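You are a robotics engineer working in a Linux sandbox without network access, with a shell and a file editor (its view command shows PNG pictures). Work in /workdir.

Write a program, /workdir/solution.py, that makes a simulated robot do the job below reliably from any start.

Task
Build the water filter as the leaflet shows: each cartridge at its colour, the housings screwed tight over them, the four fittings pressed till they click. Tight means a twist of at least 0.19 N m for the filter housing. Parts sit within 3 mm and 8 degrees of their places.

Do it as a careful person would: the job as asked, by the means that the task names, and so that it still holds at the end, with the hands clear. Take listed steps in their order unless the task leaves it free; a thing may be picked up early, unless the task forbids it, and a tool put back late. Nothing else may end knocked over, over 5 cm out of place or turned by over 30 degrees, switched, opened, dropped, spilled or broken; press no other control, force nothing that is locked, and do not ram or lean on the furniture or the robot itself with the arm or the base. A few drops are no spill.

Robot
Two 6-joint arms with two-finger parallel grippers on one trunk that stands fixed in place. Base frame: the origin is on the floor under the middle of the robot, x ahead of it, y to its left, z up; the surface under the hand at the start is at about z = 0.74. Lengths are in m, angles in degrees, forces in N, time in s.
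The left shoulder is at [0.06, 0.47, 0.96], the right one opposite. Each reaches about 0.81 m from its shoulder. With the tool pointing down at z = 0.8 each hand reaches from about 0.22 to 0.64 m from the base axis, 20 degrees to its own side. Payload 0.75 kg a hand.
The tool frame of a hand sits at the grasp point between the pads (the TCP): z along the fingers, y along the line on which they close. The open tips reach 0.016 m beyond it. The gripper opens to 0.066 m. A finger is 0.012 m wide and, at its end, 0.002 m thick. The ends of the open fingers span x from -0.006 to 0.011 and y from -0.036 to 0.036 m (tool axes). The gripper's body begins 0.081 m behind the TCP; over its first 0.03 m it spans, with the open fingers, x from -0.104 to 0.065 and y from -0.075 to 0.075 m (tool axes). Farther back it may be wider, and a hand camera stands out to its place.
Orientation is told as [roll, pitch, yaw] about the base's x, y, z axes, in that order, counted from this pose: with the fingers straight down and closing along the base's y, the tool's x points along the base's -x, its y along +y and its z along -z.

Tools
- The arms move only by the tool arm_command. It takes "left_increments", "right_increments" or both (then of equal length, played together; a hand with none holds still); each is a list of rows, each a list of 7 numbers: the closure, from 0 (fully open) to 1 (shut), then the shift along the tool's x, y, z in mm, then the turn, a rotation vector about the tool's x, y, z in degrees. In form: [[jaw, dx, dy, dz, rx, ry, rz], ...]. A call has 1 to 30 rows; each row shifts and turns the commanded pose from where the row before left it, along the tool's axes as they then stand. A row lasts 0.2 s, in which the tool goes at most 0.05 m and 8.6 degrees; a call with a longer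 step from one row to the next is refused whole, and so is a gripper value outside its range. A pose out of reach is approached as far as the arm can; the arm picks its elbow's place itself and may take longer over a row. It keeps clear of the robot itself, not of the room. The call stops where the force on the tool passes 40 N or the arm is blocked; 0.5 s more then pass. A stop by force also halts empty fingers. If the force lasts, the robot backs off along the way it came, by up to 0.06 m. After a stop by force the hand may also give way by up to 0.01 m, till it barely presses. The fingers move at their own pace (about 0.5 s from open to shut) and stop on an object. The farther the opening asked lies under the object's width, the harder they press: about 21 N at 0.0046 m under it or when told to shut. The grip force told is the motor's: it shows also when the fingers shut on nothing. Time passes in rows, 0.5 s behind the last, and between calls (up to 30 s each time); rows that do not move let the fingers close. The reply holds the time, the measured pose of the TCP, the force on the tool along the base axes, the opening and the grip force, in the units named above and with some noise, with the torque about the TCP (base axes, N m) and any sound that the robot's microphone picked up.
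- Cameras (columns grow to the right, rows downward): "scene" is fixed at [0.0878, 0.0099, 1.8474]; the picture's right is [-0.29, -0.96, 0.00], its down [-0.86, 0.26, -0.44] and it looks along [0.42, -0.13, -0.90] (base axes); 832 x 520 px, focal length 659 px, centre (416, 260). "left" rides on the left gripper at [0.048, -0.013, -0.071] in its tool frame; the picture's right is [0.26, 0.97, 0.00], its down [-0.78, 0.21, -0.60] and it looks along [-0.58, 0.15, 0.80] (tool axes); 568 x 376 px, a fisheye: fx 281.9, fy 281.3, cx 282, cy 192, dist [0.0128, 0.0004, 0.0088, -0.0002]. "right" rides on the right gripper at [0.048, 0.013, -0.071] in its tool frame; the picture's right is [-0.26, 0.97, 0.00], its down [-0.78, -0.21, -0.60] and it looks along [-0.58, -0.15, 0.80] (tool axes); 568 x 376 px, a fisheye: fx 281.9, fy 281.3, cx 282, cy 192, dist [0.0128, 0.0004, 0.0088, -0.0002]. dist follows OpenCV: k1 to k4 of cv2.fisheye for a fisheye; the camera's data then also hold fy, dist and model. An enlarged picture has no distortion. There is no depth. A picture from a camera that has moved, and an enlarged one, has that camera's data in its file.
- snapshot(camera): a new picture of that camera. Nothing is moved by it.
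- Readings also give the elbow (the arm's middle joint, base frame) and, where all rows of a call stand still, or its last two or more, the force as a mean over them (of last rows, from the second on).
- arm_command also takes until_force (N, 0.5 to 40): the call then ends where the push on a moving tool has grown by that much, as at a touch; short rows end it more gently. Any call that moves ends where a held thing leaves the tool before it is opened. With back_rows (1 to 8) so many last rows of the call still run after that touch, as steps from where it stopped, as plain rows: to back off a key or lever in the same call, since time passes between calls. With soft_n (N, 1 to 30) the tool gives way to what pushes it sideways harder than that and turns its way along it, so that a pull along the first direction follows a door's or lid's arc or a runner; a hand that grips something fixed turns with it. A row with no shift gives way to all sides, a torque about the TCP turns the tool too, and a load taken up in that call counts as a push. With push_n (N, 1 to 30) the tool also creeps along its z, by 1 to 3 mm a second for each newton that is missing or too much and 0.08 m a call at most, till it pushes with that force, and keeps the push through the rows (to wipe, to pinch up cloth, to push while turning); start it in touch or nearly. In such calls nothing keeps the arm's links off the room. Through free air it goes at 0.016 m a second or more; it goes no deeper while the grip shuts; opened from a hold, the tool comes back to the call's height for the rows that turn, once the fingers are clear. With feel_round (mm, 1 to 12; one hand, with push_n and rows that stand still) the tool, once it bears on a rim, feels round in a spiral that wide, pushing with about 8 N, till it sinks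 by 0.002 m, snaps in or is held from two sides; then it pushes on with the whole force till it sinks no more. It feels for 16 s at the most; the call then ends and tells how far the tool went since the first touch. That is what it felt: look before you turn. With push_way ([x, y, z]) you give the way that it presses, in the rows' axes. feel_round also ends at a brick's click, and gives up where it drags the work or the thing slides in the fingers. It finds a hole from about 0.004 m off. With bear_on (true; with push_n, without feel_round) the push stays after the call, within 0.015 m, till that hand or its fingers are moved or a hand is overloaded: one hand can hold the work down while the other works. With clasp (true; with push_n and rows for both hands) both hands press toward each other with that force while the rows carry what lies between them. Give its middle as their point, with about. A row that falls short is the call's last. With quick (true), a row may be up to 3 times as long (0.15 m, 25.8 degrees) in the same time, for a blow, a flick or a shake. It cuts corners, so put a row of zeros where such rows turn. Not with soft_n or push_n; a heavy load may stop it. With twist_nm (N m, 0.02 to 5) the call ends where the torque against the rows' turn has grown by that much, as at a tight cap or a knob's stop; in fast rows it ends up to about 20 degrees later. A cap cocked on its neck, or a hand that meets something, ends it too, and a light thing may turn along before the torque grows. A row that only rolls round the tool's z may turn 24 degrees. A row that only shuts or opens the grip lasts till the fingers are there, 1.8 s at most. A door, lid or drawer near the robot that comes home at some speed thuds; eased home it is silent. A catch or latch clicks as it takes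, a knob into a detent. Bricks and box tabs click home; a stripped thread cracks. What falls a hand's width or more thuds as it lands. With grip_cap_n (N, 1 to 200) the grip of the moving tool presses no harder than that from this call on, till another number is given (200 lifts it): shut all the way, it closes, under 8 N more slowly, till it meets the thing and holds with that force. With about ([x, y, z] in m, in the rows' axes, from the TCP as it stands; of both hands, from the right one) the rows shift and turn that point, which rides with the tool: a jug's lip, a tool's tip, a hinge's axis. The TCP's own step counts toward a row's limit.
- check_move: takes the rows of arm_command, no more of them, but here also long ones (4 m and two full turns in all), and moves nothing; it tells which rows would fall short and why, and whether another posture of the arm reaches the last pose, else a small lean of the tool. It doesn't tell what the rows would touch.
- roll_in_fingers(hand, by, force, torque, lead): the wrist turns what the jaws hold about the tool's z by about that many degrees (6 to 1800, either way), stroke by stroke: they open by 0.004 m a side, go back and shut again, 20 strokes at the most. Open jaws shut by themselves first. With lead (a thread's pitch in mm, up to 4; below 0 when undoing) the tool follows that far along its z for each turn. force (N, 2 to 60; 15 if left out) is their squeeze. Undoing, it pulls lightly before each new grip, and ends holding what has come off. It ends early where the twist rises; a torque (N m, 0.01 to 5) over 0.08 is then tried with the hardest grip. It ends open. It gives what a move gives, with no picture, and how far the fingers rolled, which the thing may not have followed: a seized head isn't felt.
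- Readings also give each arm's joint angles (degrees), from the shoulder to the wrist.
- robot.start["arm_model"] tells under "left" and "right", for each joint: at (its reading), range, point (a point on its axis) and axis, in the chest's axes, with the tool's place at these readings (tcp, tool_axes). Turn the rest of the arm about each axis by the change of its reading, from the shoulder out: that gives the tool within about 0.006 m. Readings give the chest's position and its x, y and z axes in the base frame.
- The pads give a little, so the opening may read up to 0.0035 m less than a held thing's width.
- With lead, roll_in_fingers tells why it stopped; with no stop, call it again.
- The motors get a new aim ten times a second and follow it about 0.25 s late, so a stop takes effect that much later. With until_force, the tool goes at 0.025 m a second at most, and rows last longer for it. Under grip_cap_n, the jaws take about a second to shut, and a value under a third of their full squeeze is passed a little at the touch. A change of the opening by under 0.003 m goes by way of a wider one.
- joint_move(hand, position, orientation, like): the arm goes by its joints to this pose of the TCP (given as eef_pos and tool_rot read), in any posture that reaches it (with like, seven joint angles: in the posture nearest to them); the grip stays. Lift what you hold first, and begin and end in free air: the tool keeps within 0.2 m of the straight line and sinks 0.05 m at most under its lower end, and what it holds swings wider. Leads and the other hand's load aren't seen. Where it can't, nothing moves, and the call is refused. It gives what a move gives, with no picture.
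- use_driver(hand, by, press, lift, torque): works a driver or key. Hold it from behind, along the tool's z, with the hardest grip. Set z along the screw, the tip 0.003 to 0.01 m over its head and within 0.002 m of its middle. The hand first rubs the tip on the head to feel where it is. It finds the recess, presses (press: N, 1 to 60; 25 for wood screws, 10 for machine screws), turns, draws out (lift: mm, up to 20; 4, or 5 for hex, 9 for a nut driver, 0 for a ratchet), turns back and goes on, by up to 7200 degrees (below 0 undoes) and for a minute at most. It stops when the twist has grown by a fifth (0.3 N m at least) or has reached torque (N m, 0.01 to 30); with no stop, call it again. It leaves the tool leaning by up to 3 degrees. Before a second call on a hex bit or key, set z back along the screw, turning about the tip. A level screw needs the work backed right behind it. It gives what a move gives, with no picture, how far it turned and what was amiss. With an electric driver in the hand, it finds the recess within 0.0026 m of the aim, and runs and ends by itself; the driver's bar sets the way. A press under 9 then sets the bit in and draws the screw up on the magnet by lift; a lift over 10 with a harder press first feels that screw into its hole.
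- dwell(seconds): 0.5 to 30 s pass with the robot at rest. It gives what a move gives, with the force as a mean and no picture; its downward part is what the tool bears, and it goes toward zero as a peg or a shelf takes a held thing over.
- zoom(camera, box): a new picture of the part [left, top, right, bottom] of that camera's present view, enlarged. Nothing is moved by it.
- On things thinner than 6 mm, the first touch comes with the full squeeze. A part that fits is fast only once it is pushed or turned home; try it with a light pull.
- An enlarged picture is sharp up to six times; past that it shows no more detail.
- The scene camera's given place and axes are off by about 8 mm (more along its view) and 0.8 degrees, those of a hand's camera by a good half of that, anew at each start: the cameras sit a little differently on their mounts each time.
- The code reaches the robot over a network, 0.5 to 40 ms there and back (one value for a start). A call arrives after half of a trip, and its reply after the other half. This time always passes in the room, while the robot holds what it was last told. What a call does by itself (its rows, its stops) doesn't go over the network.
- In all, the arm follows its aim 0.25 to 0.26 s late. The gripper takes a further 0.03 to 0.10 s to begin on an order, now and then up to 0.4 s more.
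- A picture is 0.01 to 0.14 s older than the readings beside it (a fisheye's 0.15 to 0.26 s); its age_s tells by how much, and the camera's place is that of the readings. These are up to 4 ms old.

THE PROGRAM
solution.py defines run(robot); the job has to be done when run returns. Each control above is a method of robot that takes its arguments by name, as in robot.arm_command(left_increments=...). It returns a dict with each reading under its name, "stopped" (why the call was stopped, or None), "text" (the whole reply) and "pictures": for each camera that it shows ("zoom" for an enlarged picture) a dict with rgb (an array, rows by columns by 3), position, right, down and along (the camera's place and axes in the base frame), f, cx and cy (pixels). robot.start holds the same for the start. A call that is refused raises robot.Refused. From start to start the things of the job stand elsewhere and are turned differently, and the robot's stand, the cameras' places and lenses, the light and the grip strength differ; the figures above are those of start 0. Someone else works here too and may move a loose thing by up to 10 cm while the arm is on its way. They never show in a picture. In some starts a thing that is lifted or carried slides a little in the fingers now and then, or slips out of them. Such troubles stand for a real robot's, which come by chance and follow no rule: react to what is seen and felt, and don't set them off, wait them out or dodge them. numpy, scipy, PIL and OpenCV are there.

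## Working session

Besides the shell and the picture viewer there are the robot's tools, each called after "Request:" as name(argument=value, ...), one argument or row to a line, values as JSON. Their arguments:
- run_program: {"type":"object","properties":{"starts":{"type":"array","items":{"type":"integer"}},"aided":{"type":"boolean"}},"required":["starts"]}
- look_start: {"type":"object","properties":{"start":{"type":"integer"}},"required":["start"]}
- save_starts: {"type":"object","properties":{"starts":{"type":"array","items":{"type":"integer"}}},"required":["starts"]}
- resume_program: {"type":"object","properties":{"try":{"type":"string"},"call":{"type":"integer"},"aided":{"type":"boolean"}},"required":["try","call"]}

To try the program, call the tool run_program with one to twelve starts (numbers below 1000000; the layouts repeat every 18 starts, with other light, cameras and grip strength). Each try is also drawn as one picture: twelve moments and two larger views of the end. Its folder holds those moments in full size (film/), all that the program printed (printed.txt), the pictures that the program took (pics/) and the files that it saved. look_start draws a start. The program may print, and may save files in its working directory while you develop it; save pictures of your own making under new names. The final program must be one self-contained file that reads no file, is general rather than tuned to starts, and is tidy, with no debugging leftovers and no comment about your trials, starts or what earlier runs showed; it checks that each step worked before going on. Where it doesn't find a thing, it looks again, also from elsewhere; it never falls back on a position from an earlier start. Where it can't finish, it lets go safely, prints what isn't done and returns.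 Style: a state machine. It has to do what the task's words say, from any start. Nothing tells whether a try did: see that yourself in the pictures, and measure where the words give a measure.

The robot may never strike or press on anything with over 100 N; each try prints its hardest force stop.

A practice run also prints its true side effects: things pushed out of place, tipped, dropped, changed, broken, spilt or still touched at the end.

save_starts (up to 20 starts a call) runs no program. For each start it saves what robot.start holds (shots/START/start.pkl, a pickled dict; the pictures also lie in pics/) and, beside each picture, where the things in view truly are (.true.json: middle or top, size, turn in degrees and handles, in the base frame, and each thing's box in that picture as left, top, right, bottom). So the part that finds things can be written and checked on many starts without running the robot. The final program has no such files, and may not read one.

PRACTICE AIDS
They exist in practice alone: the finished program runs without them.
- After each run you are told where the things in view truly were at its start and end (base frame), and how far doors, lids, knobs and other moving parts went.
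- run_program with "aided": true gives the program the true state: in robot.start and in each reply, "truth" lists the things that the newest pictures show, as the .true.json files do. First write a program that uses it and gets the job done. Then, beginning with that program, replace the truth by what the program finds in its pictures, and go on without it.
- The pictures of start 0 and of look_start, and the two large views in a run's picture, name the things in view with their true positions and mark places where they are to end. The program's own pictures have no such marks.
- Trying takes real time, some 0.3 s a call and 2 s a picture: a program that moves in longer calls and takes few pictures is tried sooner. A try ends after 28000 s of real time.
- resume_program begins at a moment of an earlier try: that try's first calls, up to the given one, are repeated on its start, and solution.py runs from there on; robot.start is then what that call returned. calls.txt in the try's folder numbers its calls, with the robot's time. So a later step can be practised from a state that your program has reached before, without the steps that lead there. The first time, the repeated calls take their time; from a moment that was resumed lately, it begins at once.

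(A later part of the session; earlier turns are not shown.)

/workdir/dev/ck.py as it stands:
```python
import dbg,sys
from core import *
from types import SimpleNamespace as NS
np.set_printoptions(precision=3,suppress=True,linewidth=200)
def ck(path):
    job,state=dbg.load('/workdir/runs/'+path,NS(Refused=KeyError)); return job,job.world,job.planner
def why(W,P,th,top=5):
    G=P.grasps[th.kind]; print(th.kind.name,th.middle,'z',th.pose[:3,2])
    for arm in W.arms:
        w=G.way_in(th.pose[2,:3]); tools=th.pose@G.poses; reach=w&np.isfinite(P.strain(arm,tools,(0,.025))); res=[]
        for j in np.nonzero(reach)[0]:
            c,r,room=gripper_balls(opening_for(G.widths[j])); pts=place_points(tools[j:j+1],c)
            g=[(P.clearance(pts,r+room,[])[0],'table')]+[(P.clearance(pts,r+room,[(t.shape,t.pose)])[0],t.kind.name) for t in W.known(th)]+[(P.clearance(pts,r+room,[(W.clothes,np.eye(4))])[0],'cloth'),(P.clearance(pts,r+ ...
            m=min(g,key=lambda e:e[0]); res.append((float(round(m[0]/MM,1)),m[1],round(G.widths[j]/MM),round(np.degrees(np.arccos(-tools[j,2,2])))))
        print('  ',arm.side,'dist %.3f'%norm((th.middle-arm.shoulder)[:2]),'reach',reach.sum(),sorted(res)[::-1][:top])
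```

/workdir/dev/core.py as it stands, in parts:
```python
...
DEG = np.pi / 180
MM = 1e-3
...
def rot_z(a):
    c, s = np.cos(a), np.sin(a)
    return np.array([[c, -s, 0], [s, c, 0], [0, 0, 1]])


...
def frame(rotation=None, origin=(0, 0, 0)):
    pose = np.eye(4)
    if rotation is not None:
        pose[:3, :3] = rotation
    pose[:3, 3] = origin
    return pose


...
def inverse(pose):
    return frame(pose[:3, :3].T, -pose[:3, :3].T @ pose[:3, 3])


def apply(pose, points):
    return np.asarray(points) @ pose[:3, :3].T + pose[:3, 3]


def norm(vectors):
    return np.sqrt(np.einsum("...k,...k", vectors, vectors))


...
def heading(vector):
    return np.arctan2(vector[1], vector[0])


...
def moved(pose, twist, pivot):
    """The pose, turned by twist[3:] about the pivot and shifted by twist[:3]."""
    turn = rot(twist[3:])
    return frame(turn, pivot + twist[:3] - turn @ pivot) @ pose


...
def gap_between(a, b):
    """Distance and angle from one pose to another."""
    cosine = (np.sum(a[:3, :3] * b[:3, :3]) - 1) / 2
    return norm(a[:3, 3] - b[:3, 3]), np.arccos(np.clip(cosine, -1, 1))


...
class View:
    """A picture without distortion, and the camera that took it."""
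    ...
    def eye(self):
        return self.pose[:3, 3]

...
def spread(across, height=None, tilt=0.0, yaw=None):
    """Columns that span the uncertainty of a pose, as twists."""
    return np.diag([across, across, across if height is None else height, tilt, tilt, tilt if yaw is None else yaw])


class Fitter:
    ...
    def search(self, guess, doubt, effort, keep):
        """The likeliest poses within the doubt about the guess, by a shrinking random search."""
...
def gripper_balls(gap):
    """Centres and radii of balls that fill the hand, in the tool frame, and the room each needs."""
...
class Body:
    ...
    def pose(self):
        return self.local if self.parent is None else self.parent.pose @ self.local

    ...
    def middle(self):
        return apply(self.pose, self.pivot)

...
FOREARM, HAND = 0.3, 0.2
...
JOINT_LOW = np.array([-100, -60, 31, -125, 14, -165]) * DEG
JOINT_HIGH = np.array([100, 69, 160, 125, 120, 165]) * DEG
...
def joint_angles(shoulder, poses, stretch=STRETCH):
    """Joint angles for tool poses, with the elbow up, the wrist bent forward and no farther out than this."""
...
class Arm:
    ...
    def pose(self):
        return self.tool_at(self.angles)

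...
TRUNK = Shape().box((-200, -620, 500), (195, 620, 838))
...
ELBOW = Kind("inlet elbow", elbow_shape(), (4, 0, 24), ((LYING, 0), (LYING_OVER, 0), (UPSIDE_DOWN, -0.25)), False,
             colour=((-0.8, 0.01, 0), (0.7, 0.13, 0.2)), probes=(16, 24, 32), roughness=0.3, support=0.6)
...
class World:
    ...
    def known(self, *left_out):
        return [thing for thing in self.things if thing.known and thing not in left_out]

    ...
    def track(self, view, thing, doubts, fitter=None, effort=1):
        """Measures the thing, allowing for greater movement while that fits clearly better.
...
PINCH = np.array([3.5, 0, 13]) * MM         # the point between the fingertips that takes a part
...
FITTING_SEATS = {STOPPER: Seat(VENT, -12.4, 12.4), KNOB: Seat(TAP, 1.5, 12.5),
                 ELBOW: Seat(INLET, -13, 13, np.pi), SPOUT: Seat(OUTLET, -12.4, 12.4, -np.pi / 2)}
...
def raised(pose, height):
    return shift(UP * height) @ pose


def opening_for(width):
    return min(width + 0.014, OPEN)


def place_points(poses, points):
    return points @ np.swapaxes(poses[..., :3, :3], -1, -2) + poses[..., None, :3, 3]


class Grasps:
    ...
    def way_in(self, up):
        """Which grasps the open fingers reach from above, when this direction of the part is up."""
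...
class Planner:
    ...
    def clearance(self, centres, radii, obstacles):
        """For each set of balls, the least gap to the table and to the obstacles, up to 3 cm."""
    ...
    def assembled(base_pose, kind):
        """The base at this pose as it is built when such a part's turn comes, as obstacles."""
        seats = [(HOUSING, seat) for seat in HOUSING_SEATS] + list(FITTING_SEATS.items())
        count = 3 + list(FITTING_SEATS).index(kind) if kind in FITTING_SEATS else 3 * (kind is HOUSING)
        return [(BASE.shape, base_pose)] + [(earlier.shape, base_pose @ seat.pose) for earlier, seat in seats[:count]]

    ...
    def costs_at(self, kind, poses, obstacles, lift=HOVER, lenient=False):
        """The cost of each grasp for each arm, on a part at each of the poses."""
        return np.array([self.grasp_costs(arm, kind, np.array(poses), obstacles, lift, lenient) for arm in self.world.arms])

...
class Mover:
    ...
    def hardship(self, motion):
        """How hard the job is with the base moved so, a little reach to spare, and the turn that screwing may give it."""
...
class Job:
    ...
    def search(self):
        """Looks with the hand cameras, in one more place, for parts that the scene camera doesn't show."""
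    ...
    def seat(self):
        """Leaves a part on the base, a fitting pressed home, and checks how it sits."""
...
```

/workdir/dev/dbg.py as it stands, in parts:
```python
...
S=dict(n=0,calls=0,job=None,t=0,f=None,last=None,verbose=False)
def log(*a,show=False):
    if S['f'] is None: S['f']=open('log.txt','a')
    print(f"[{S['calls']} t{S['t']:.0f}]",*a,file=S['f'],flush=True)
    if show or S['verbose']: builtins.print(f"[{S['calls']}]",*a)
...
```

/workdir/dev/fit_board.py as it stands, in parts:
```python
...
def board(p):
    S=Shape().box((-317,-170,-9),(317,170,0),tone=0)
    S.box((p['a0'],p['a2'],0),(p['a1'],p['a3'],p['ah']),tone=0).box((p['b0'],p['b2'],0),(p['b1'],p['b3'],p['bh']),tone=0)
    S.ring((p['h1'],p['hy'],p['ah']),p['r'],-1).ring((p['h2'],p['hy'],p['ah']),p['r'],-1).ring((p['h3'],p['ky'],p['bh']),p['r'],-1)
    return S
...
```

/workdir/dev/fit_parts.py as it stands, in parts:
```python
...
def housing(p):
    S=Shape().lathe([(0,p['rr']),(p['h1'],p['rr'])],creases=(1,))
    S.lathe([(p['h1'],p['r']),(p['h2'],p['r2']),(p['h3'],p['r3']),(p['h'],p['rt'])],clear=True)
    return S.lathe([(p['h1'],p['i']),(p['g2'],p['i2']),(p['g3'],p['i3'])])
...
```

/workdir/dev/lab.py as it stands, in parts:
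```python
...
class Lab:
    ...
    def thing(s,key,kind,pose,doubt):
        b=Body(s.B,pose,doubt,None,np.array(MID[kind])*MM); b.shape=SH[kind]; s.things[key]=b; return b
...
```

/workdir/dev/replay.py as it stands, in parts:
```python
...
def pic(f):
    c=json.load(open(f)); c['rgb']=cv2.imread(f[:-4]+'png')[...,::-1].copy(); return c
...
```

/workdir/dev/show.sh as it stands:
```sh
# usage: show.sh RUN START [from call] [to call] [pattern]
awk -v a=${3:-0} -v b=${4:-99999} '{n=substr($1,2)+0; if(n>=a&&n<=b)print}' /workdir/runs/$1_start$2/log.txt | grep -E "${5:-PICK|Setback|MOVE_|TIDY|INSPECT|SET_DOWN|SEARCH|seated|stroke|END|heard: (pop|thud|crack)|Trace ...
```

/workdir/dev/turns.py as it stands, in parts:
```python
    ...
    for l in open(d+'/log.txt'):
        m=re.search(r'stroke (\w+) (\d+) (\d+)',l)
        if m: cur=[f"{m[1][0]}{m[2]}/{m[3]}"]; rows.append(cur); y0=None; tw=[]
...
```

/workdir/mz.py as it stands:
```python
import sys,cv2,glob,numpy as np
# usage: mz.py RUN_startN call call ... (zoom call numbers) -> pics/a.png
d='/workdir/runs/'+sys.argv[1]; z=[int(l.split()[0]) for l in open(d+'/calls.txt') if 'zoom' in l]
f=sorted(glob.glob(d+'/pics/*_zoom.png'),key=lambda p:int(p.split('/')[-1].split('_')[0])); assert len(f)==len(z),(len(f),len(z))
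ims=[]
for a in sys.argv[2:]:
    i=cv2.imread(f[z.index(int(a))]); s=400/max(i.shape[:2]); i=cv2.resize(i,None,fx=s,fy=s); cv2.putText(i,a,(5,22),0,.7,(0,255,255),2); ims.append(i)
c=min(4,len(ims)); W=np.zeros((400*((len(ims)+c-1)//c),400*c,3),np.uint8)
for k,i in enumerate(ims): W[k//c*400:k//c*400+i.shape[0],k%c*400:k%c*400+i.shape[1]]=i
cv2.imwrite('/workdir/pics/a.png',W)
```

```bash
cd /workdir; grep zoom runs/025_start85/calls.txt | tail -12 | tr '\n' ';'; W=200 sh dev/show.sh 025 85 876 907 "go |both|line|grip|see#|TIDY" | cut -c1-170; python3 mz.py 025_start85 $(grep zoom runs/025_start85/calls.txt | tail -9 | awk '{print $1}' | tr '\n' ' ')
```

```text
857 1321.8 s zoom;859 1324.1 s zoom;866 1332.2 s zoom;876 1343.3 s zoom;879 1352.3 s zoom;880 1352.7 s zoom;881 1352.8 s zoom;884 1358.2 s zoom;890 1368.6 s zoom;903 1387.1 s zoom;904 1387.7 s zoom;907 1397.1 s zoom;[876 t1343] see#292 filter base True sup 0.97 n 124 st 1.0 [-0.4 -0.2 0.1] [ 0. -0.1 -0.1]
[876 t1343] see#293 spout True sup 0.85 n 199 st 1.7 [ 1.6 -0.6 -0.9] [ 0.1 0.6 -1.5]
[878 t1352] go right [-72 -18 102 0 96 0] err [ 1.4 -0.1 -0.2] [0.2 0.1 0.1]
[879 t1352] see#294 filter base True sup 0.98 n 343 st 1.0 [-0.6 -0.3 -0. ] [ 0. -0. -0.1]
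[880 t1352] TIDY 
[881 t1352] see#295 board True sup 0.95 n 336 st 0.7 [ 0.4 0.3 -0.1] [ 0. -0. 0.]
[883 t1358] go right [ 31 7 135 0 38 31] err [-0.7 -1.7 -2.3] [-0.3 0.2 -0.3]
[884 t1358] see#296 board True sup 0.95 n 152 st 1.3 [-0.4 0.1 0.2] [-0.1 0.2 -0.2]
[885 t1360] line z 0.7865 err [-1.3 -1.8 -1.6] [-0.2 0.2 -0.1] F [0.2, -1.8, 3.3]
[886 t1361] line z 0.7685 err [-0.3 0.7 0.7] [-0. -0. 0.2] F [1.0, -0.3, 3.1]
[887 t1362] grip 0 gap 0.0512 33.2 F [-1.2, -3.0, 7.7]
[889 t1368] go left [-50 20 115 -18 35 54] err [ 0.2 -1.2 0.9] [ 0.3 -0. 0.2]
[890 t1368] see#297 board True sup 0.86 n 151 st 1.8 [-0. -0.6 -0.9] [ 0.1 -0. 0.3]
[891 t1370] line z 0.7875 err [-0.2 1. -0.2] [0.5 0.1 0.2] F [1.5, -0.6, 2.6]
[892 t1372] line z 0.7695 err [-1.4 0.4 -1.2] [0.1 0.3 0.1] F [0.2, -0.1, 2.3]
[893 t1373] line z 0.7695 err [ 1.6 -0. 0.8] [-0.3 -0.4 -0.2] F [-0.8, -0.2, -4.2]
[894 t1374] line z 0.7695 err [0.8 0.3 1.1] [ 0.1 -0.1 -0.2] F [-2.4, 4.4, 1.7]
[895 t1375] grip 0 gap 0.0371 32.9 F [-2.3, 5.3, 9.1]
[896 t1380] both True (array([ 374.8, -326.1, 768.4]), array([-13. , -5.1, 9.6]), 0.0512) (array([373.9, 133.1, 770.2]), array([-9.3, 7.6, 4.1]), 0.0371)
[899 t1383] grip 0.065 gap 0.0649 0.1 F [0.6, 0.0, 0.2]
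[900 t1384] line z 0.8135 err [ 0.2 0.7 -0.6] [ 0.1 0.1 -0.2] F [-0.6, 0.3, -4.1]
[901 t1385] grip 0.0515 gap 0.0514 0.1 F [-0.1, 0.4, -3.9]
[902 t1387] line z 0.8171 err [ 0.3 -0.1 -0.9] [0.1 0. 0. ] F [0.1, -0.6, -3.7]
[903 t1387] see#298 board True sup 0.98 n 152 st 0.7 [-0.3 0.1 -0.2] [ 0. 0. -0.4]
[904 t1387] see#299 board True sup 0.90 n 147 st 1.2 [ 0.8 -0.7 -0.4] [0. 0. 0.]
[904 t1387] TIDY 
[905 t1392] go right [-72 -18 102 0 96 0] err [-0.6 0.8 -1.8] [-0.1 0.3 0.3]
[906 t1397] go left [ 72 -18 102 0 96 0] err [ 2.1 -1.8 -0.8] [-0.4 0.2 -0.3]
[907 t1397] see#300 board True sup 0.98 n 450 st 0.9 [ 0.6 0.2 -0. ] [ 0. -0. -0.1]
```

View /workdir/pics/a.png

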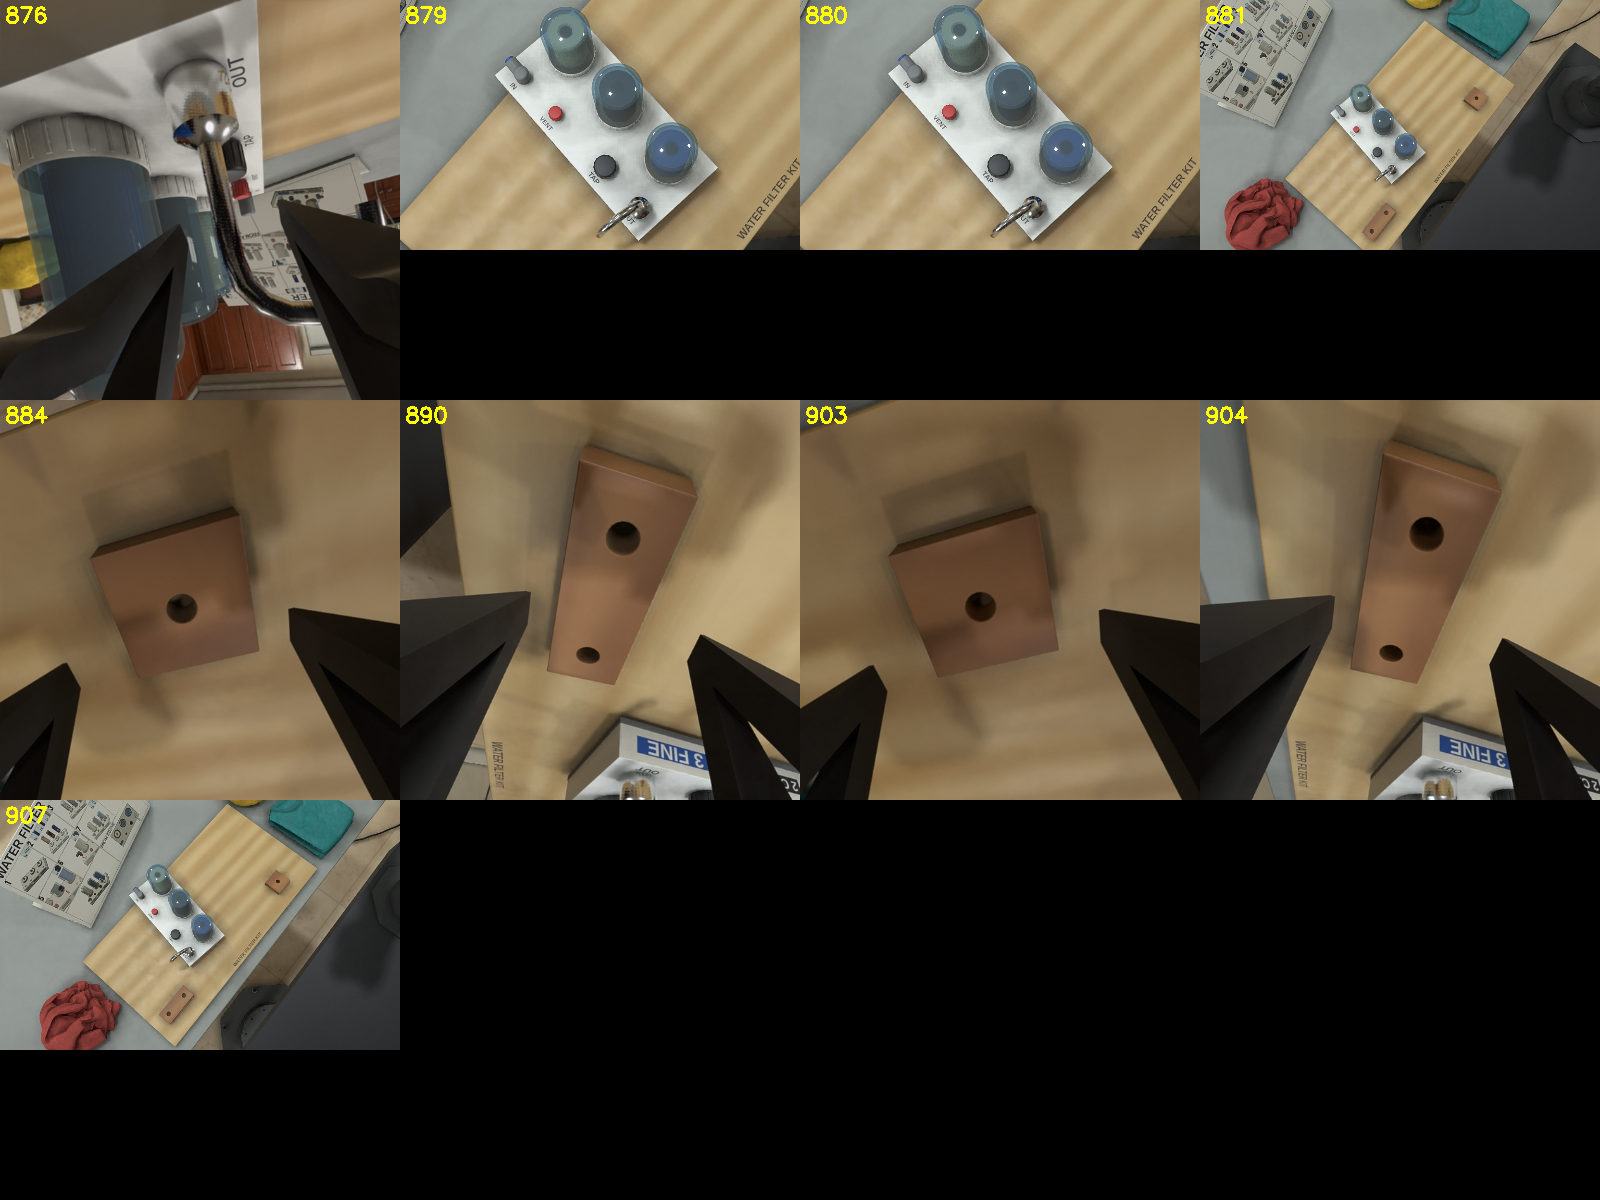

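```bash
cd /workdir/dev; cat > t39.py <<'E'
from ck import *
import builtins,glob,json,re
from replay import pic
def zooms(run):
    d=f'/workdir/runs/{run}/pics/'; z=[int(l.split()[0]) for l in open(d+'../calls.txt') if 'zoom' in l]
    return dict(zip(z,sorted(glob.glob(d+'*_zoom.json'),key=lambda f:int(f.split('/')[-1].split('_')[0]))))
truth={84:(0,1),85:(-1,-6),86:(0,-1),87:(1,-1),88:(0,2),89:(0,0),91:(0,-2),92:(1,1),93:(1,0),94:(1,-1),96:(-1,1)}
if __name__=='__main__':
  for s,tr in truth.items():
    run=f'025_start{s}'; L=open(f'/workdir/runs/{run}/log.txt').read()
    call=int(re.search(r'\[(\d+) t\d+\] TIDY',L)[1]); job,W,P=ck(f'{run}/ck{call}.pkl'); Z=zooms(run)
    view=View(pic(Z[call]),W.camera); out=[]
    for st,t in zip(job.steps[-2:],tr):
        th=st.thing
        r=W.track(view,th,[spread(0.5*MM,tilt=1*DEG,yaw=4*DEG)],effort=2); m=dbg.S['last'][1]
        out.append(f"{th.kind.name[:5]} {r} sup {m.support:.2f} n {m.count} yaw {heading((inverse(st.seat.pose)@th.local)[:3,0])/DEG:.1f} true {t}")
    builtins.print(s,*out,sep=' | ')
E
grep -n "def spread" -A8 ../src/*.py; cd /tmp; python3 /workdir/dev/t39.py 2>&1 | tail -14
```

```text
../src/c_vision.py:94:def spread(across, height=None, tilt=0.0, yaw=None):
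../src/c_vision.py-95-    """Columns that span the uncertainty of a pose, as twists."""
../src/c_vision.py-96-    return np.diag([across, across, across if height is None else height, tilt, tilt, tilt if yaw is None else yaw])
../src/c_vision.py-97-
../src/c_vision.py-98-
../src/c_vision.py-99-class Fitter:
../src/c_vision.py-100-    """Fits the pose of a rigid group of shapes to the edges of one picture."""
../src/c_vision.py-101-
../src/c_vision.py-102-    def __init__(self, view, members, pivot, hiders=(), roughness=0.15 * MM):
84 | inlet True sup 0.93 n 43 yaw -0.1 true 0 | spout True sup 0.84 n 102 yaw 0.8 true 1
85 | inlet True sup 0.91 n 50 yaw -1.0 true -1 | spout True sup 0.65 n 106 yaw -5.6 true -6
86 | inlet True sup 0.93 n 54 yaw -0.3 true 0 | spout True sup 0.80 n 118 yaw -1.2 true -1
87 | inlet True sup 0.90 n 55 yaw 0.8 true 1 | spout True sup 0.83 n 107 yaw -0.7 true -1
88 | inlet True sup 0.92 n 38 yaw 0.1 true 0 | spout True sup 0.87 n 82 yaw 1.9 true 2
89 | inlet True sup 0.91 n 76 yaw -0.8 true 0 | spout True sup 0.91 n 174 yaw -0.7 true 0
91 | inlet True sup 0.93 n 55 yaw -0.8 true 0 | spout True sup 0.88 n 125 yaw -2.6 true -2
92 | inlet True sup 0.89 n 62 yaw 0.7 true 1 | spout True sup 0.83 n 156 yaw 0.7 true 1
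93 | inlet True sup 0.94 n 51 yaw 0.6 true 1 | spout True sup 0.78 n 104 yaw -0.6 true 0
94 | inlet True sup 0.93 n 49 yaw 0.3 true 1 | spout True sup 0.85 n 113 yaw -1.4 true -1
96 | inlet True sup 0.89 n 48 yaw -0.5 true -1 | spout True sup 0.86 n 119 yaw 0.8 true 1
```

```bash
cd /tmp; cat > /workdir/dev/t40.py <<'E'
from ck import *
import builtins
p=builtins.print
job,W,P=ck('025_start99/ck91.pkl'); base=W.base.pose; M=job.mover
job2,W2,P2=ck('025_start99/ck595.pkl'); p('start',base[:2,3],heading(base[:,0])/DEG,'end',W2.base.pose[:2,3],heading(W2.base.pose[:,0])/DEG,'board',W.board.pose[:2,3],W2.board.pose[:2,3])
j3,W3,_=ck('025_start99/ck108.pkl'); p('after handier',W3.base.pose[:2,3],heading(W3.base.pose[:,0])/DEG)
def costs(P,pose): return [P.costs_at(kind,[pose@seat.pose],P.assembled(pose,kind)+[(TRUNK,np.eye(4))],0.04).min((1,2)).round(1) for kind,seat in FITTING_SEATS.items()]
p('end',*costs(P2,W2.base.pose))
for a in (0,10,18):
    mo=moved(np.eye(4),np.eye(6)[5]*a*DEG,apply(base,(0.086,0,0))); b=mo@base; M.hardships={}
    p(a,'hardship',M.hardship(mo).round(1),gap_between(base,b))
    for t in (0,6,12,18):
        p('   ',t,*costs(P2,b@frame(rot_z(-t*DEG))))
b=W2.base.pose
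for a in (6,10,18):
    mo=moved(np.eye(4),np.eye(6)[5]*a*DEG,apply(b,(0.086,0,0))); p('again',a,*costs(P2,mo@b))
E
PYTHONPATH=/workdir/dev python3 /workdir/dev/t40.py
```

```text
Traceback (most recent call last):
  File "/workdir/dev/t40.py", line 1, in <module>
    from ck import *
  File "/workdir/dev/ck.py", line 1, in <module>
    import dbg,sys
  File "/workdir/dev/dbg.py", line 2, in <module>
    import sys,core,pickle,time,os,traceback,builtins
  File "/workdir/dev/core.py", line 17, in <module>
    import cv2
ModuleNotFoundError: No module named 'cv2'
```

```bash
cd /tmp; echo $PYTHONPATH; python3 /workdir/dev/t40.py
```

```text
start [ 0.492 -0.084] 175.56541953847028 end [ 0.515 -0.073] 169.90498277747895 board [ 0.367 -0.115] [ 0.367 -0.115]
after handier [ 0.494 -0.072] -176.60335214232202
end [inf 0.6] [inf 0.1] [inf inf] [0.3 0.3]
0 hardship 21.9 (np.float64(0.0), np.float64(0.0))
    0 [inf 0.2] [1.1 0.1] [inf 2.6] [0.3 0.3]
    6 [inf 0.4] [inf 0.1] [inf inf] [0.3 0.3]
    12 [inf 0.6] [inf 0.1] [inf inf] [0.3 0.3]
    18 [inf 0.8] [inf 0.1] [inf inf] [0.4 0.3]
10 hardship 9.6 (np.float64(0.014989003251061476), np.float64(0.17453292519942742))
    0 [inf 0.1] [0.6 0. ] [inf 1.9] [0.3 0.3]
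    6 [inf 0.3] [1.  0.1] [inf  2.] [0.3 0.3]
    12 [inf 0.3] [inf 0.1] [inf 2.3] [0.3 0.3]
    18 [inf 0.3] [inf 0.1] [inf 3.6] [0.3 0.3]
18 hardship 15.3 (np.float64(0.026903525013319798), np.float64(0.3141592653589762))
    0 [inf 0.1] [0.3 0. ] [inf 0.9] [0.5 0.5]
    6 [inf 0.1] [0.6 0. ] [inf 1.8] [0.5 0.5]
    12 [inf 0.1] [1.1 0.1] [inf 2.1] [0.3 0.3]
    18 [inf 0.2] [inf 0.1] [inf 2.3] [0.3 0.3]
again 6 [inf 0.3] [inf 0.1] [inf 3.2] [0.3 0.3]
again 10 [inf 0.3] [inf 0.1] [inf 2.2] [0.3 0.3]
again 18 [inf 0.1] [1. 0.] [inf 1.9] [0.3 0.3]
```

```bash
cd /tmp; cat > /workdir/dev/t41.py <<'E'
from ck import *
import builtins,glob,re
p=builtins.print
for run in sys.argv[1:]:
    L=open(f'/workdir/runs/{run}/log.txt').read(); out=[]; last=None
    for c,st in re.findall(r'\[(\d+) t\d+\] (PICK|SCREW|INSPECT|MOVE_WORK)',L):
        job,W,P=ck(f'{run}/ck{c}.pkl'); b=W.base.pose; now=np.array([*(b[:2,3]/MM),heading(b[:,0])/DEG,*(W.board.pose[:2,3]/MM)]).round().astype(int)
        if last is None or np.abs(now-last).max()>1: out.append(f"{c}{st[0]}:{now[0]},{now[1]},{now[2]}[{now[3]},{now[4]}]"); last=now
    p(run,*out)
E
python3 /workdir/dev/t41.py 025_start99 025_start96 025_start93 025_start92 025_start87 025_start85 023_start63 023_start60 023_start57
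```

```text
Still running in the background as job /tmp/bash_jobs.1000/660941b1c303 (pid 11612).
```

```bash
J=/tmp/bash_jobs.1000/660941b1c303; cat $J/stdout $J/stderr | cut -c1-400; cat $J/rc 2>/dev/null; ps aux | grep t41 | head -3
```

```text
025_start99 32P:593,-81,176[468,-114] 91M:492,-84,176[367,-115] 109P:494,-72,-177[366,-115] 186P:494,-72,-177[366,-117] 319P:499,-80,-179[366,-117] 433P:510,-75,172[366,-116] 517P:515,-73,170[366,-116]
025_start96 47P:543,-118,-171[438,-171] 106P:487,-117,-171[382,-170] 155P:469,-116,-172[364,-169] 256S:468,-118,-171[362,-170] 340P:474,-98,175[362,-170] 420P:475,-100,174[362,-169] 726I:475,-101,175[362,-171]
025_start93 35P:595,-20,-24[482,-71] 90P:594,-20,-24[480,-71] 135M:490,-21,-24[376,-72] 157P:478,-33,-31[375,-73] 223P:480,-34,-31[375,-74] 517P:482,-33,-32[374,-74] 626P:482,-31,-33[375,-75] 649P:482,-34,-33[375,-75] 697P:484,-32,-33[374,-74]
025_start92 32P:598,-220,-29[484,-218] 70P:596,-220,-29[482,-219] 100M:594,-220,-29[480,-220] 131P:514,-220,-29[399,-219] 320P:518,-224,-26[399,-219] 398P:521,-223,-26[399,-219]
025_start87 34P:492,-117,-1[423,-163] 58P:493,-120,-1[424,-167] 256P:494,-126,-5[423,-167] 281S:496,-124,-5[423,-166] 344P:494,-125,-5[423,-166] 477P:493,-129,-5[423,-168]
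025_start85 33M:534,-57,173[483,-120] 76P:453,-59,172[402,-121] 287P:455,-66,169[402,-121] 618P:451,-60,171[402,-121] 785P:450,-59,170[402,-119] 817P:452,-61,171[402,-119]
023_start63 33M:593,-85,176[468,-117] 75M:511,-84,175[386,-115] 105M:490,-84,176[365,-115] 125P:489,-95,-176[365,-115] 319P:491,-97,178[365,-115] 403P:493,-95,179[365,-115] 534P:492,-93,178[365,-114] 654P:492,-93,179[363,-114]
023_start60 51P:542,-118,-171[437,-171] 111M:485,-119,-172[380,-173] 130P:479,-96,-158[380,-173] 185P:478,-95,-158[378,-173] 350P:486,-104,-164[378,-173] 445P:487,-108,-167[378,-173] 495S:487,-110,-167[378,-172] 581P:486,-112,-167[378,-172] 670P:487,-112,-167[376,-174]
023_start57 43P:598,-27,-24[486,-77] 60P:599,-27,-24[484,-76] 100P:593,-21,-24[479,-71] 146M:489,-19,-24[376,-69] 166P:478,-29,-30[376,-69] 227P:479,-30,-30[376,-71] 406P:480,-32,-31[375,-70] 551P:486,-29,-33[375,-70] 765P:486,-30,-34[375,-72]
0
agent    11640  0.0  0.0   4320  2604 ?        S    08:02   0:00 grep t41
```

```bash
cd /tmp; ls /workdir/runs/025_start84 | grep -v -E "^(ck|v[0-9])"; cat > /workdir/dev/t42.py <<'E'
from ck import *
import builtins,glob,re
p=builtins.print
dbg.Grasps=lambda k:None
# start -> (base yaw at end, housings at start (x,y,yaw), housings at end (x,y,yaw))
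T={84:(15,[(.44,-.3,-123),(.53,-.4,-90),(.622,-.339,148)],[(.443,-.131,-108),(.36,-.152,-77),(.526,-.109,163)]),
85:(171,[(.473,-.292,100),(.495,-.4,20),(.588,-.291,65)],[(.523,-.089,121),(.438,-.075,56),(.608,-.103,72)]),
86:(-92,[(.503,-.325,-112),(.639,-.346,-69),(.694,-.22,87)],[(.593,-.16,-113),(.597,-.074,-40),(.601,.012,70)]),
87:(-4,[(.412,-.337,-58),(.478,-.447,-89),(.569,-.249,33)],[(.41,-.1,-49),(.495,-.107,-60),(.581,-.113,29)]),
88:(11,[(.396,-.392,-54),(.48,-.45,-90),(.576,-.379,-32)],[(.456,-.186,-28),(.287,-.219,-46),(.371,-.203,-22)]),
89:(-90,[(.47,-.251,-120),(.557,-.313,-109),(.706,-.196,None)],[(0,0,-15),(0,0,-79),(0,0,80)]),
91:(-93,[(.5,-.399,-31),(.58,-.45,-90),(.775,-.301,None)],[(0,0,-18),(0,0,-43),(0,0,-2)]),
92:(-27,[(.493,-.4,-155),(.53,-.5,-90),(.645,-.398,-37)],[(0,0,-136),(0,0,-57),(0,0,-19)]),
93:(-33,[(.47,-.27,-90),(.53,-.35,-90),(.638,-.186,-117)],[(0,0,131),(0,0,88),(0,0,-135)]),
94:(-164,[(.454,-.364,-48),(.48,-.45,-90),(.654,-.328,None)],[(0,0,-32),(0,0,-75),(0,0,-141)]),
96:(174,[(.436,-.328,138),(.48,-.45,-90),(.68,-.366,None)],[(0,0,132),(0,0,-96),(0,0,142)]),
99:(170,[(.487,-.261,-42),(.515,-.397,-90),(.616,-.273,122)],[(0,0,-124),(0,0,-70),(0,0,67)])}
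yaw=lambda P:heading(P[:,0])/DEG
for s,(by,H0,H1) in T.items():
    run=f'025_start{s}'; L=open(f'/workdir/runs/{run}/log.txt').read(); out=[]
    c0=re.search(r'\[(\d+) t\d+\] CHOOSE',L)[1]; j0,W0,_=ck(f'{run}/ck{c0}.pkl')
    for m in re.finditer(r'\[(\d+) t\d+\] PICK housing.*filter base',L):
        rest=L[m.end():]; m2=re.search(r'\[(\d+) t\d+\] (SEAT|PICK)',rest)
        if m2[2]!='SEAT': continue
        ja,Wa,_=ck(f'{run}/ck{m[1]}.pkl'); jb,Wb,_=ck(f'{run}/ck{m2[1]}.pkl'); k=Wa.things.index(ja.leg.thing)
        i=int(np.argmin([np.hypot(*(W0.things[k].middle[:2]-h[:2])) for h in H0]))
        if H0[i][2] is None: continue
        seat=H0[i][2]+yaw(jb.leg.thing.pose)-yaw(ja.leg.thing.pose)-yaw(Wb.base.pose); tot=(seat-(H1[i][2]-by)+180)%360-180+1080
        st=re.search(r'stroke (\w+) (\d+)',rest); tn=re.findall(r'turn (\d+)\+(\d+)',re.split(r'PICK',rest)[0])[-1]
        out.append(f"{st[1][0]}{st[2]} true {tot:.0f} mine {int(tn[0])+int(tn[1])}")
    p(s,*out,sep=' | ')
E
timeout 300 python3 /workdir/dev/t42.py
```

```text
calls.txt
cmd.pkl
film
film.png
log.txt
pics
printed.txt
solution.py
84 | r22 true 1080 mine 1097 | r0 true 1080 mine 1089 | r0 true 1097 mine 1105
85 | r38 true 1094 mine 1171 | r0 true 1080 mine 1089 | r0 true 1081 mine 1089
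86 | l38 true 1095 mine 1137 | r22 true 1079 mine 1096 | r0 true 1094 mine 1105
87 | r38 true 1080 mine 1153 | r0 true 1092 mine 1167 | r0 true 1097 mine 1214
88 | r0 true 1080 mine 1084 | r0 true 1096 mine 1102 | r0 true 1077 mine 1084
89 | l38 true 1095 mine 1108 | r38 true 1095 mine 1108
91 | r0 true 1075 mine 1087 | r0 true 1094 mine 1100
92 | r22 true 1080 mine 1090 | r0 true 1079 mine 1082 | r0 true 1081 mine 1089
93 | r38 true 1080 mine 1105 | r38 true 1082 mine 1105 | l0 true 1079 mine 1085
94 | r0 true 1096 mine 1105 | r0 true 1080 mine 1089
96 | r30 true 1081 mine 1101 | r0 true 1096 mine 1105
99 | r38 true 1095 mine 1116 | r14 true 1138 mine 1145 | r0 true 1096 mine 1109
```

```bash
cd /tmp; cat > /workdir/dev/t43.py <<'E'
from ck import *
import builtins
p=builtins.print
GG=Grasps; dbg.Grasps=lambda k: GG(k) if k is ELBOW else None
job,W,P=ck('025_start99/ck595.pkl'); G=P.grasps[ELBOW]; pose=W.base.pose@FITTING_SEATS[ELBOW].pose; arm=W.arms[1]
p(pose[:3,3],norm((pose[:3,3]-arm.shoulder)[:2]))
w=G.way_in(pose[2,:3]); tools=pose@G.poses; rows=[]
for j in np.nonzero(w)[0]:
    m=[];sp=[]
    for lift in (0,.038):
        T=raised(tools[j],lift); a=joint_angles(arm.shoulder,T[None])[0]-arm.errors[:6]; mm=np.minimum(a-JOINT_LOW,JOINT_HIGH-a); m.append((round(mm.min()/DEG),int(mm.argmin())+1)); sp.append(round(norm(T[:3,3]-T[:3,2]*HAND-arm.shoulder),3))
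    if max(sp)<.625:
        c,r,room=gripper_balls(opening_for(G.widths[j])); pts=place_points(tools[j:j+1],c)
        g=min([(round(P.clearance(pts,r+room,[(t.shape,t.pose)])[0]/MM,1),t.kind.name) for t in W.known(W.parts[-2])])
        p(j,round(G.widths[j]/MM),'h',round(apply(G.poses[j],PINCH)[2]/MM),'lean',round(np.degrees(np.arccos(-tools[j,2,2]))),'az',round(heading(tools[j,:3,2])/DEG),'camup',tools[j,2,0]>0,*map(float,sp),m,float(g[0]),g[1],round(G.costs[j],1))
E
timeout 300 python3 /workdir/dev/t43.py | cut -c1-150
```

```text
[ 0.624 -0.054  0.764] 0.7691809199518229
90 18 h 30 lean 50 az -25 camup False 0.619 0.619 [(-8, 3), (-8, 3)] -22.2 housing 0.0
103 18 h 30 lean 50 az -25 camup True 0.615 0.614 [(-8, 3), (-8, 3)] -21.7 housing 0.0
108 18 h 30 lean 57 az -25 camup False 0.606 0.604 [(-8, 2), (-8, 3)] -21.0 housing 0.0
109 18 h 30 lean 57 az -17 camup False 0.617 0.616 [(-8, 2), (-8, 3)] -34.3 housing 0.0
119 18 h 30 lean 57 az -25 camup True 0.603 0.601 [(-9, 2), (-4, 3)] -22.0 housing 0.0
120 18 h 30 lean 57 az -17 camup True 0.614 0.612 [(-8, 2), (-8, 3)] -32.3 housing 0.0
124 18 h 30 lean 64 az -25 camup False 0.596 0.593 [(-6, 2), (-1, 2)] -22.2 housing 0.0
125 18 h 30 lean 64 az -17 camup False 0.608 0.605 [(-10, 2), (-8, 3)] -34.6 housing 0.0
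126 18 h 30 lean 64 az -10 camup False 0.623 0.62 [(-10, 2), (-8, 3)] -41.0 housing 0.0
135 18 h 30 lean 64 az -25 camup True 0.594 0.59 [(-5, 2), (0, 2)] -20.3 housing 0.0
136 18 h 30 lean 64 az -17 camup True 0.606 0.603 [(-11, 2), (-8, 3)] -34.7 housing 0.0
137 18 h 30 lean 64 az -10 camup True 0.621 0.618 [(-10, 2), (-8, 3)] -43.3 housing 0.0
313 18 h 34 lean 50 az -36 camup False 0.611 0.611 [(-8, 3), (-8, 3)] -6.5 housing 0.5
314 18 h 34 lean 50 az -42 camup False 0.609 0.609 [(-8, 3), (-8, 3)] -0.2 housing 0.8
315 18 h 34 lean 50 az -47 camup False 0.61 0.61 [(-8, 3), (-8, 3)] 6.3 housing 1.3
319 18 h 34 lean 50 az -36 camup True 0.607 0.606 [(-8, 3), (-8, 3)] -7.2 housing 0.5
320 18 h 34 lean 50 az -42 camup True 0.605 0.605 [(-13, 6), (-13, 6)] 3.0 housing 0.7
321 18 h 34 lean 50 az -47 camup True 0.605 0.605 [(-8, 3), (-8, 3)] 8.3 vent stopper 1.3
325 18 h 34 lean 57 az -35 camup False 0.597 0.595 [(-4, 2), (1, 2)] -8.2 housing 0.5
326 18 h 34 lean 57 az -42 camup False 0.595 0.593 [(-3, 2), (2, 2)] 1.2 housing 0.7
327 18 h 34 lean 57 az -47 camup False 0.595 0.594 [(-3, 2), (1, 2)] 7.1 filter base 1.3
331 18 h 34 lean 57 az -35 camup True 0.593 0.592 [(-3, 2), (2, 2)] -4.2 housing 0.5
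332 18 h 34 lean 57 az -42 camup True 0.591 0.589 [(-9, 6), (-10, 6)] 3.3 vent stopper 0.8
333 18 h 34 lean 57 az -47 camup True 0.592 0.59 [(-2, 2), (0, 6)] 3.3 vent stopper 1.4
337 18 h 34 lean 64 az -35 camup False 0.586 0.583 [(-5, 5), (-3, 5)] -5.6 filter base 0.5
338 18 h 34 lean 64 az -41 camup False 0.584 0.581 [(-10, 5), (-8, 5)] -2.8 filter base 0.9
339 18 h 34 lean 64 az -46 camup False 0.584 0.581 [(-9, 5), (-7, 5)] 3.9 vent stopper 1.5
343 18 h 34 lean 64 az -35 camup True 0.583 0.58 [(-5, 5), (-4, 5)] -14.4 board 0.5
344 18 h 34 lean 64 az -41 camup True 0.581 0.578 [(-12, 5), (-9, 5)] -14.6 board 0.9
345 18 h 34 lean 64 az -46 camup True 0.582 0.578 [(-10, 5), (-8, 5)] -14.8 board 1.5
440 18 h 20 lean 50 az -41 camup False 0.61 0.609 [(-8, 3), (-8, 3)] -2.9 housing 0.8
441 18 h 20 lean 50 az -25 camup False 0.619 0.618 [(-8, 3), (-8, 3)] -22.2 housing 0.8
443 18 h 20 lean 50 az -41 camup True 0.606 0.604 [(-10, 6), (-10, 6)] -4.8 vent stopper 0.8
444 18 h 20 lean 50 az -25 camup True 0.615 0.614 [(-8, 3), (-8, 3)] -21.7 housing 0.8
455 18 h 21 lean 57 az -56 camup False 0.601 0.598 [(-8, 2), (-3, 2)] -3.0 vent stopper 1.7
456 18 h 21 lean 57 az -41 camup False 0.596 0.593 [(-5, 2), (0, 2)] -4.5 filter base 0.8
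457 18 h 21 lean 57 az -25 camup False 0.606 0.604 [(-9, 2), (-8, 3)] -21.0 housing 0.8
459 18 h 20 lean 57 az -41 camup True 0.592 0.59 [(-4, 6), (-6, 6)] -10.7 vent stopper 0.8
460 18 h 20 lean 57 az -25 camup True 0.603 0.601 [(-9, 2), (-5, 3)] -22.0 housing 0.8
464 18 h 20 lean 64 az -10 camup False 0.623 0.62 [(-11, 2), (-8, 3)] -41.0 housing 0.8
469 18 h 20 lean 64 az -56 camup False 0.591 0.587 [(-5, 2), (1, 2)] -6.7 vent stopper 1.4
470 18 h 20 lean 64 az -40 camup False 0.585 0.581 [(-10, 5), (-8, 5)] -10.1 vent stopper 0.8
471 18 h 20 lean 64 az -25 camup False 0.597 0.593 [(-7, 2), (-2, 2)] -22.2 housing 0.8
473 18 h 20 lean 64 az -40 camup True 0.583 0.579 [(-11, 5), (-10, 5)] -28.6 board 0.8
474 18 h 20 lean 64 az -25 camup True 0.595 0.591 [(-7, 2), (-1, 2)] -28.2 board 0.8
475 18 h 20 lean 64 az -10 camup True 0.622 0.618 [(-11, 2), (-8, 2)] -38.2 housing 0.8
```

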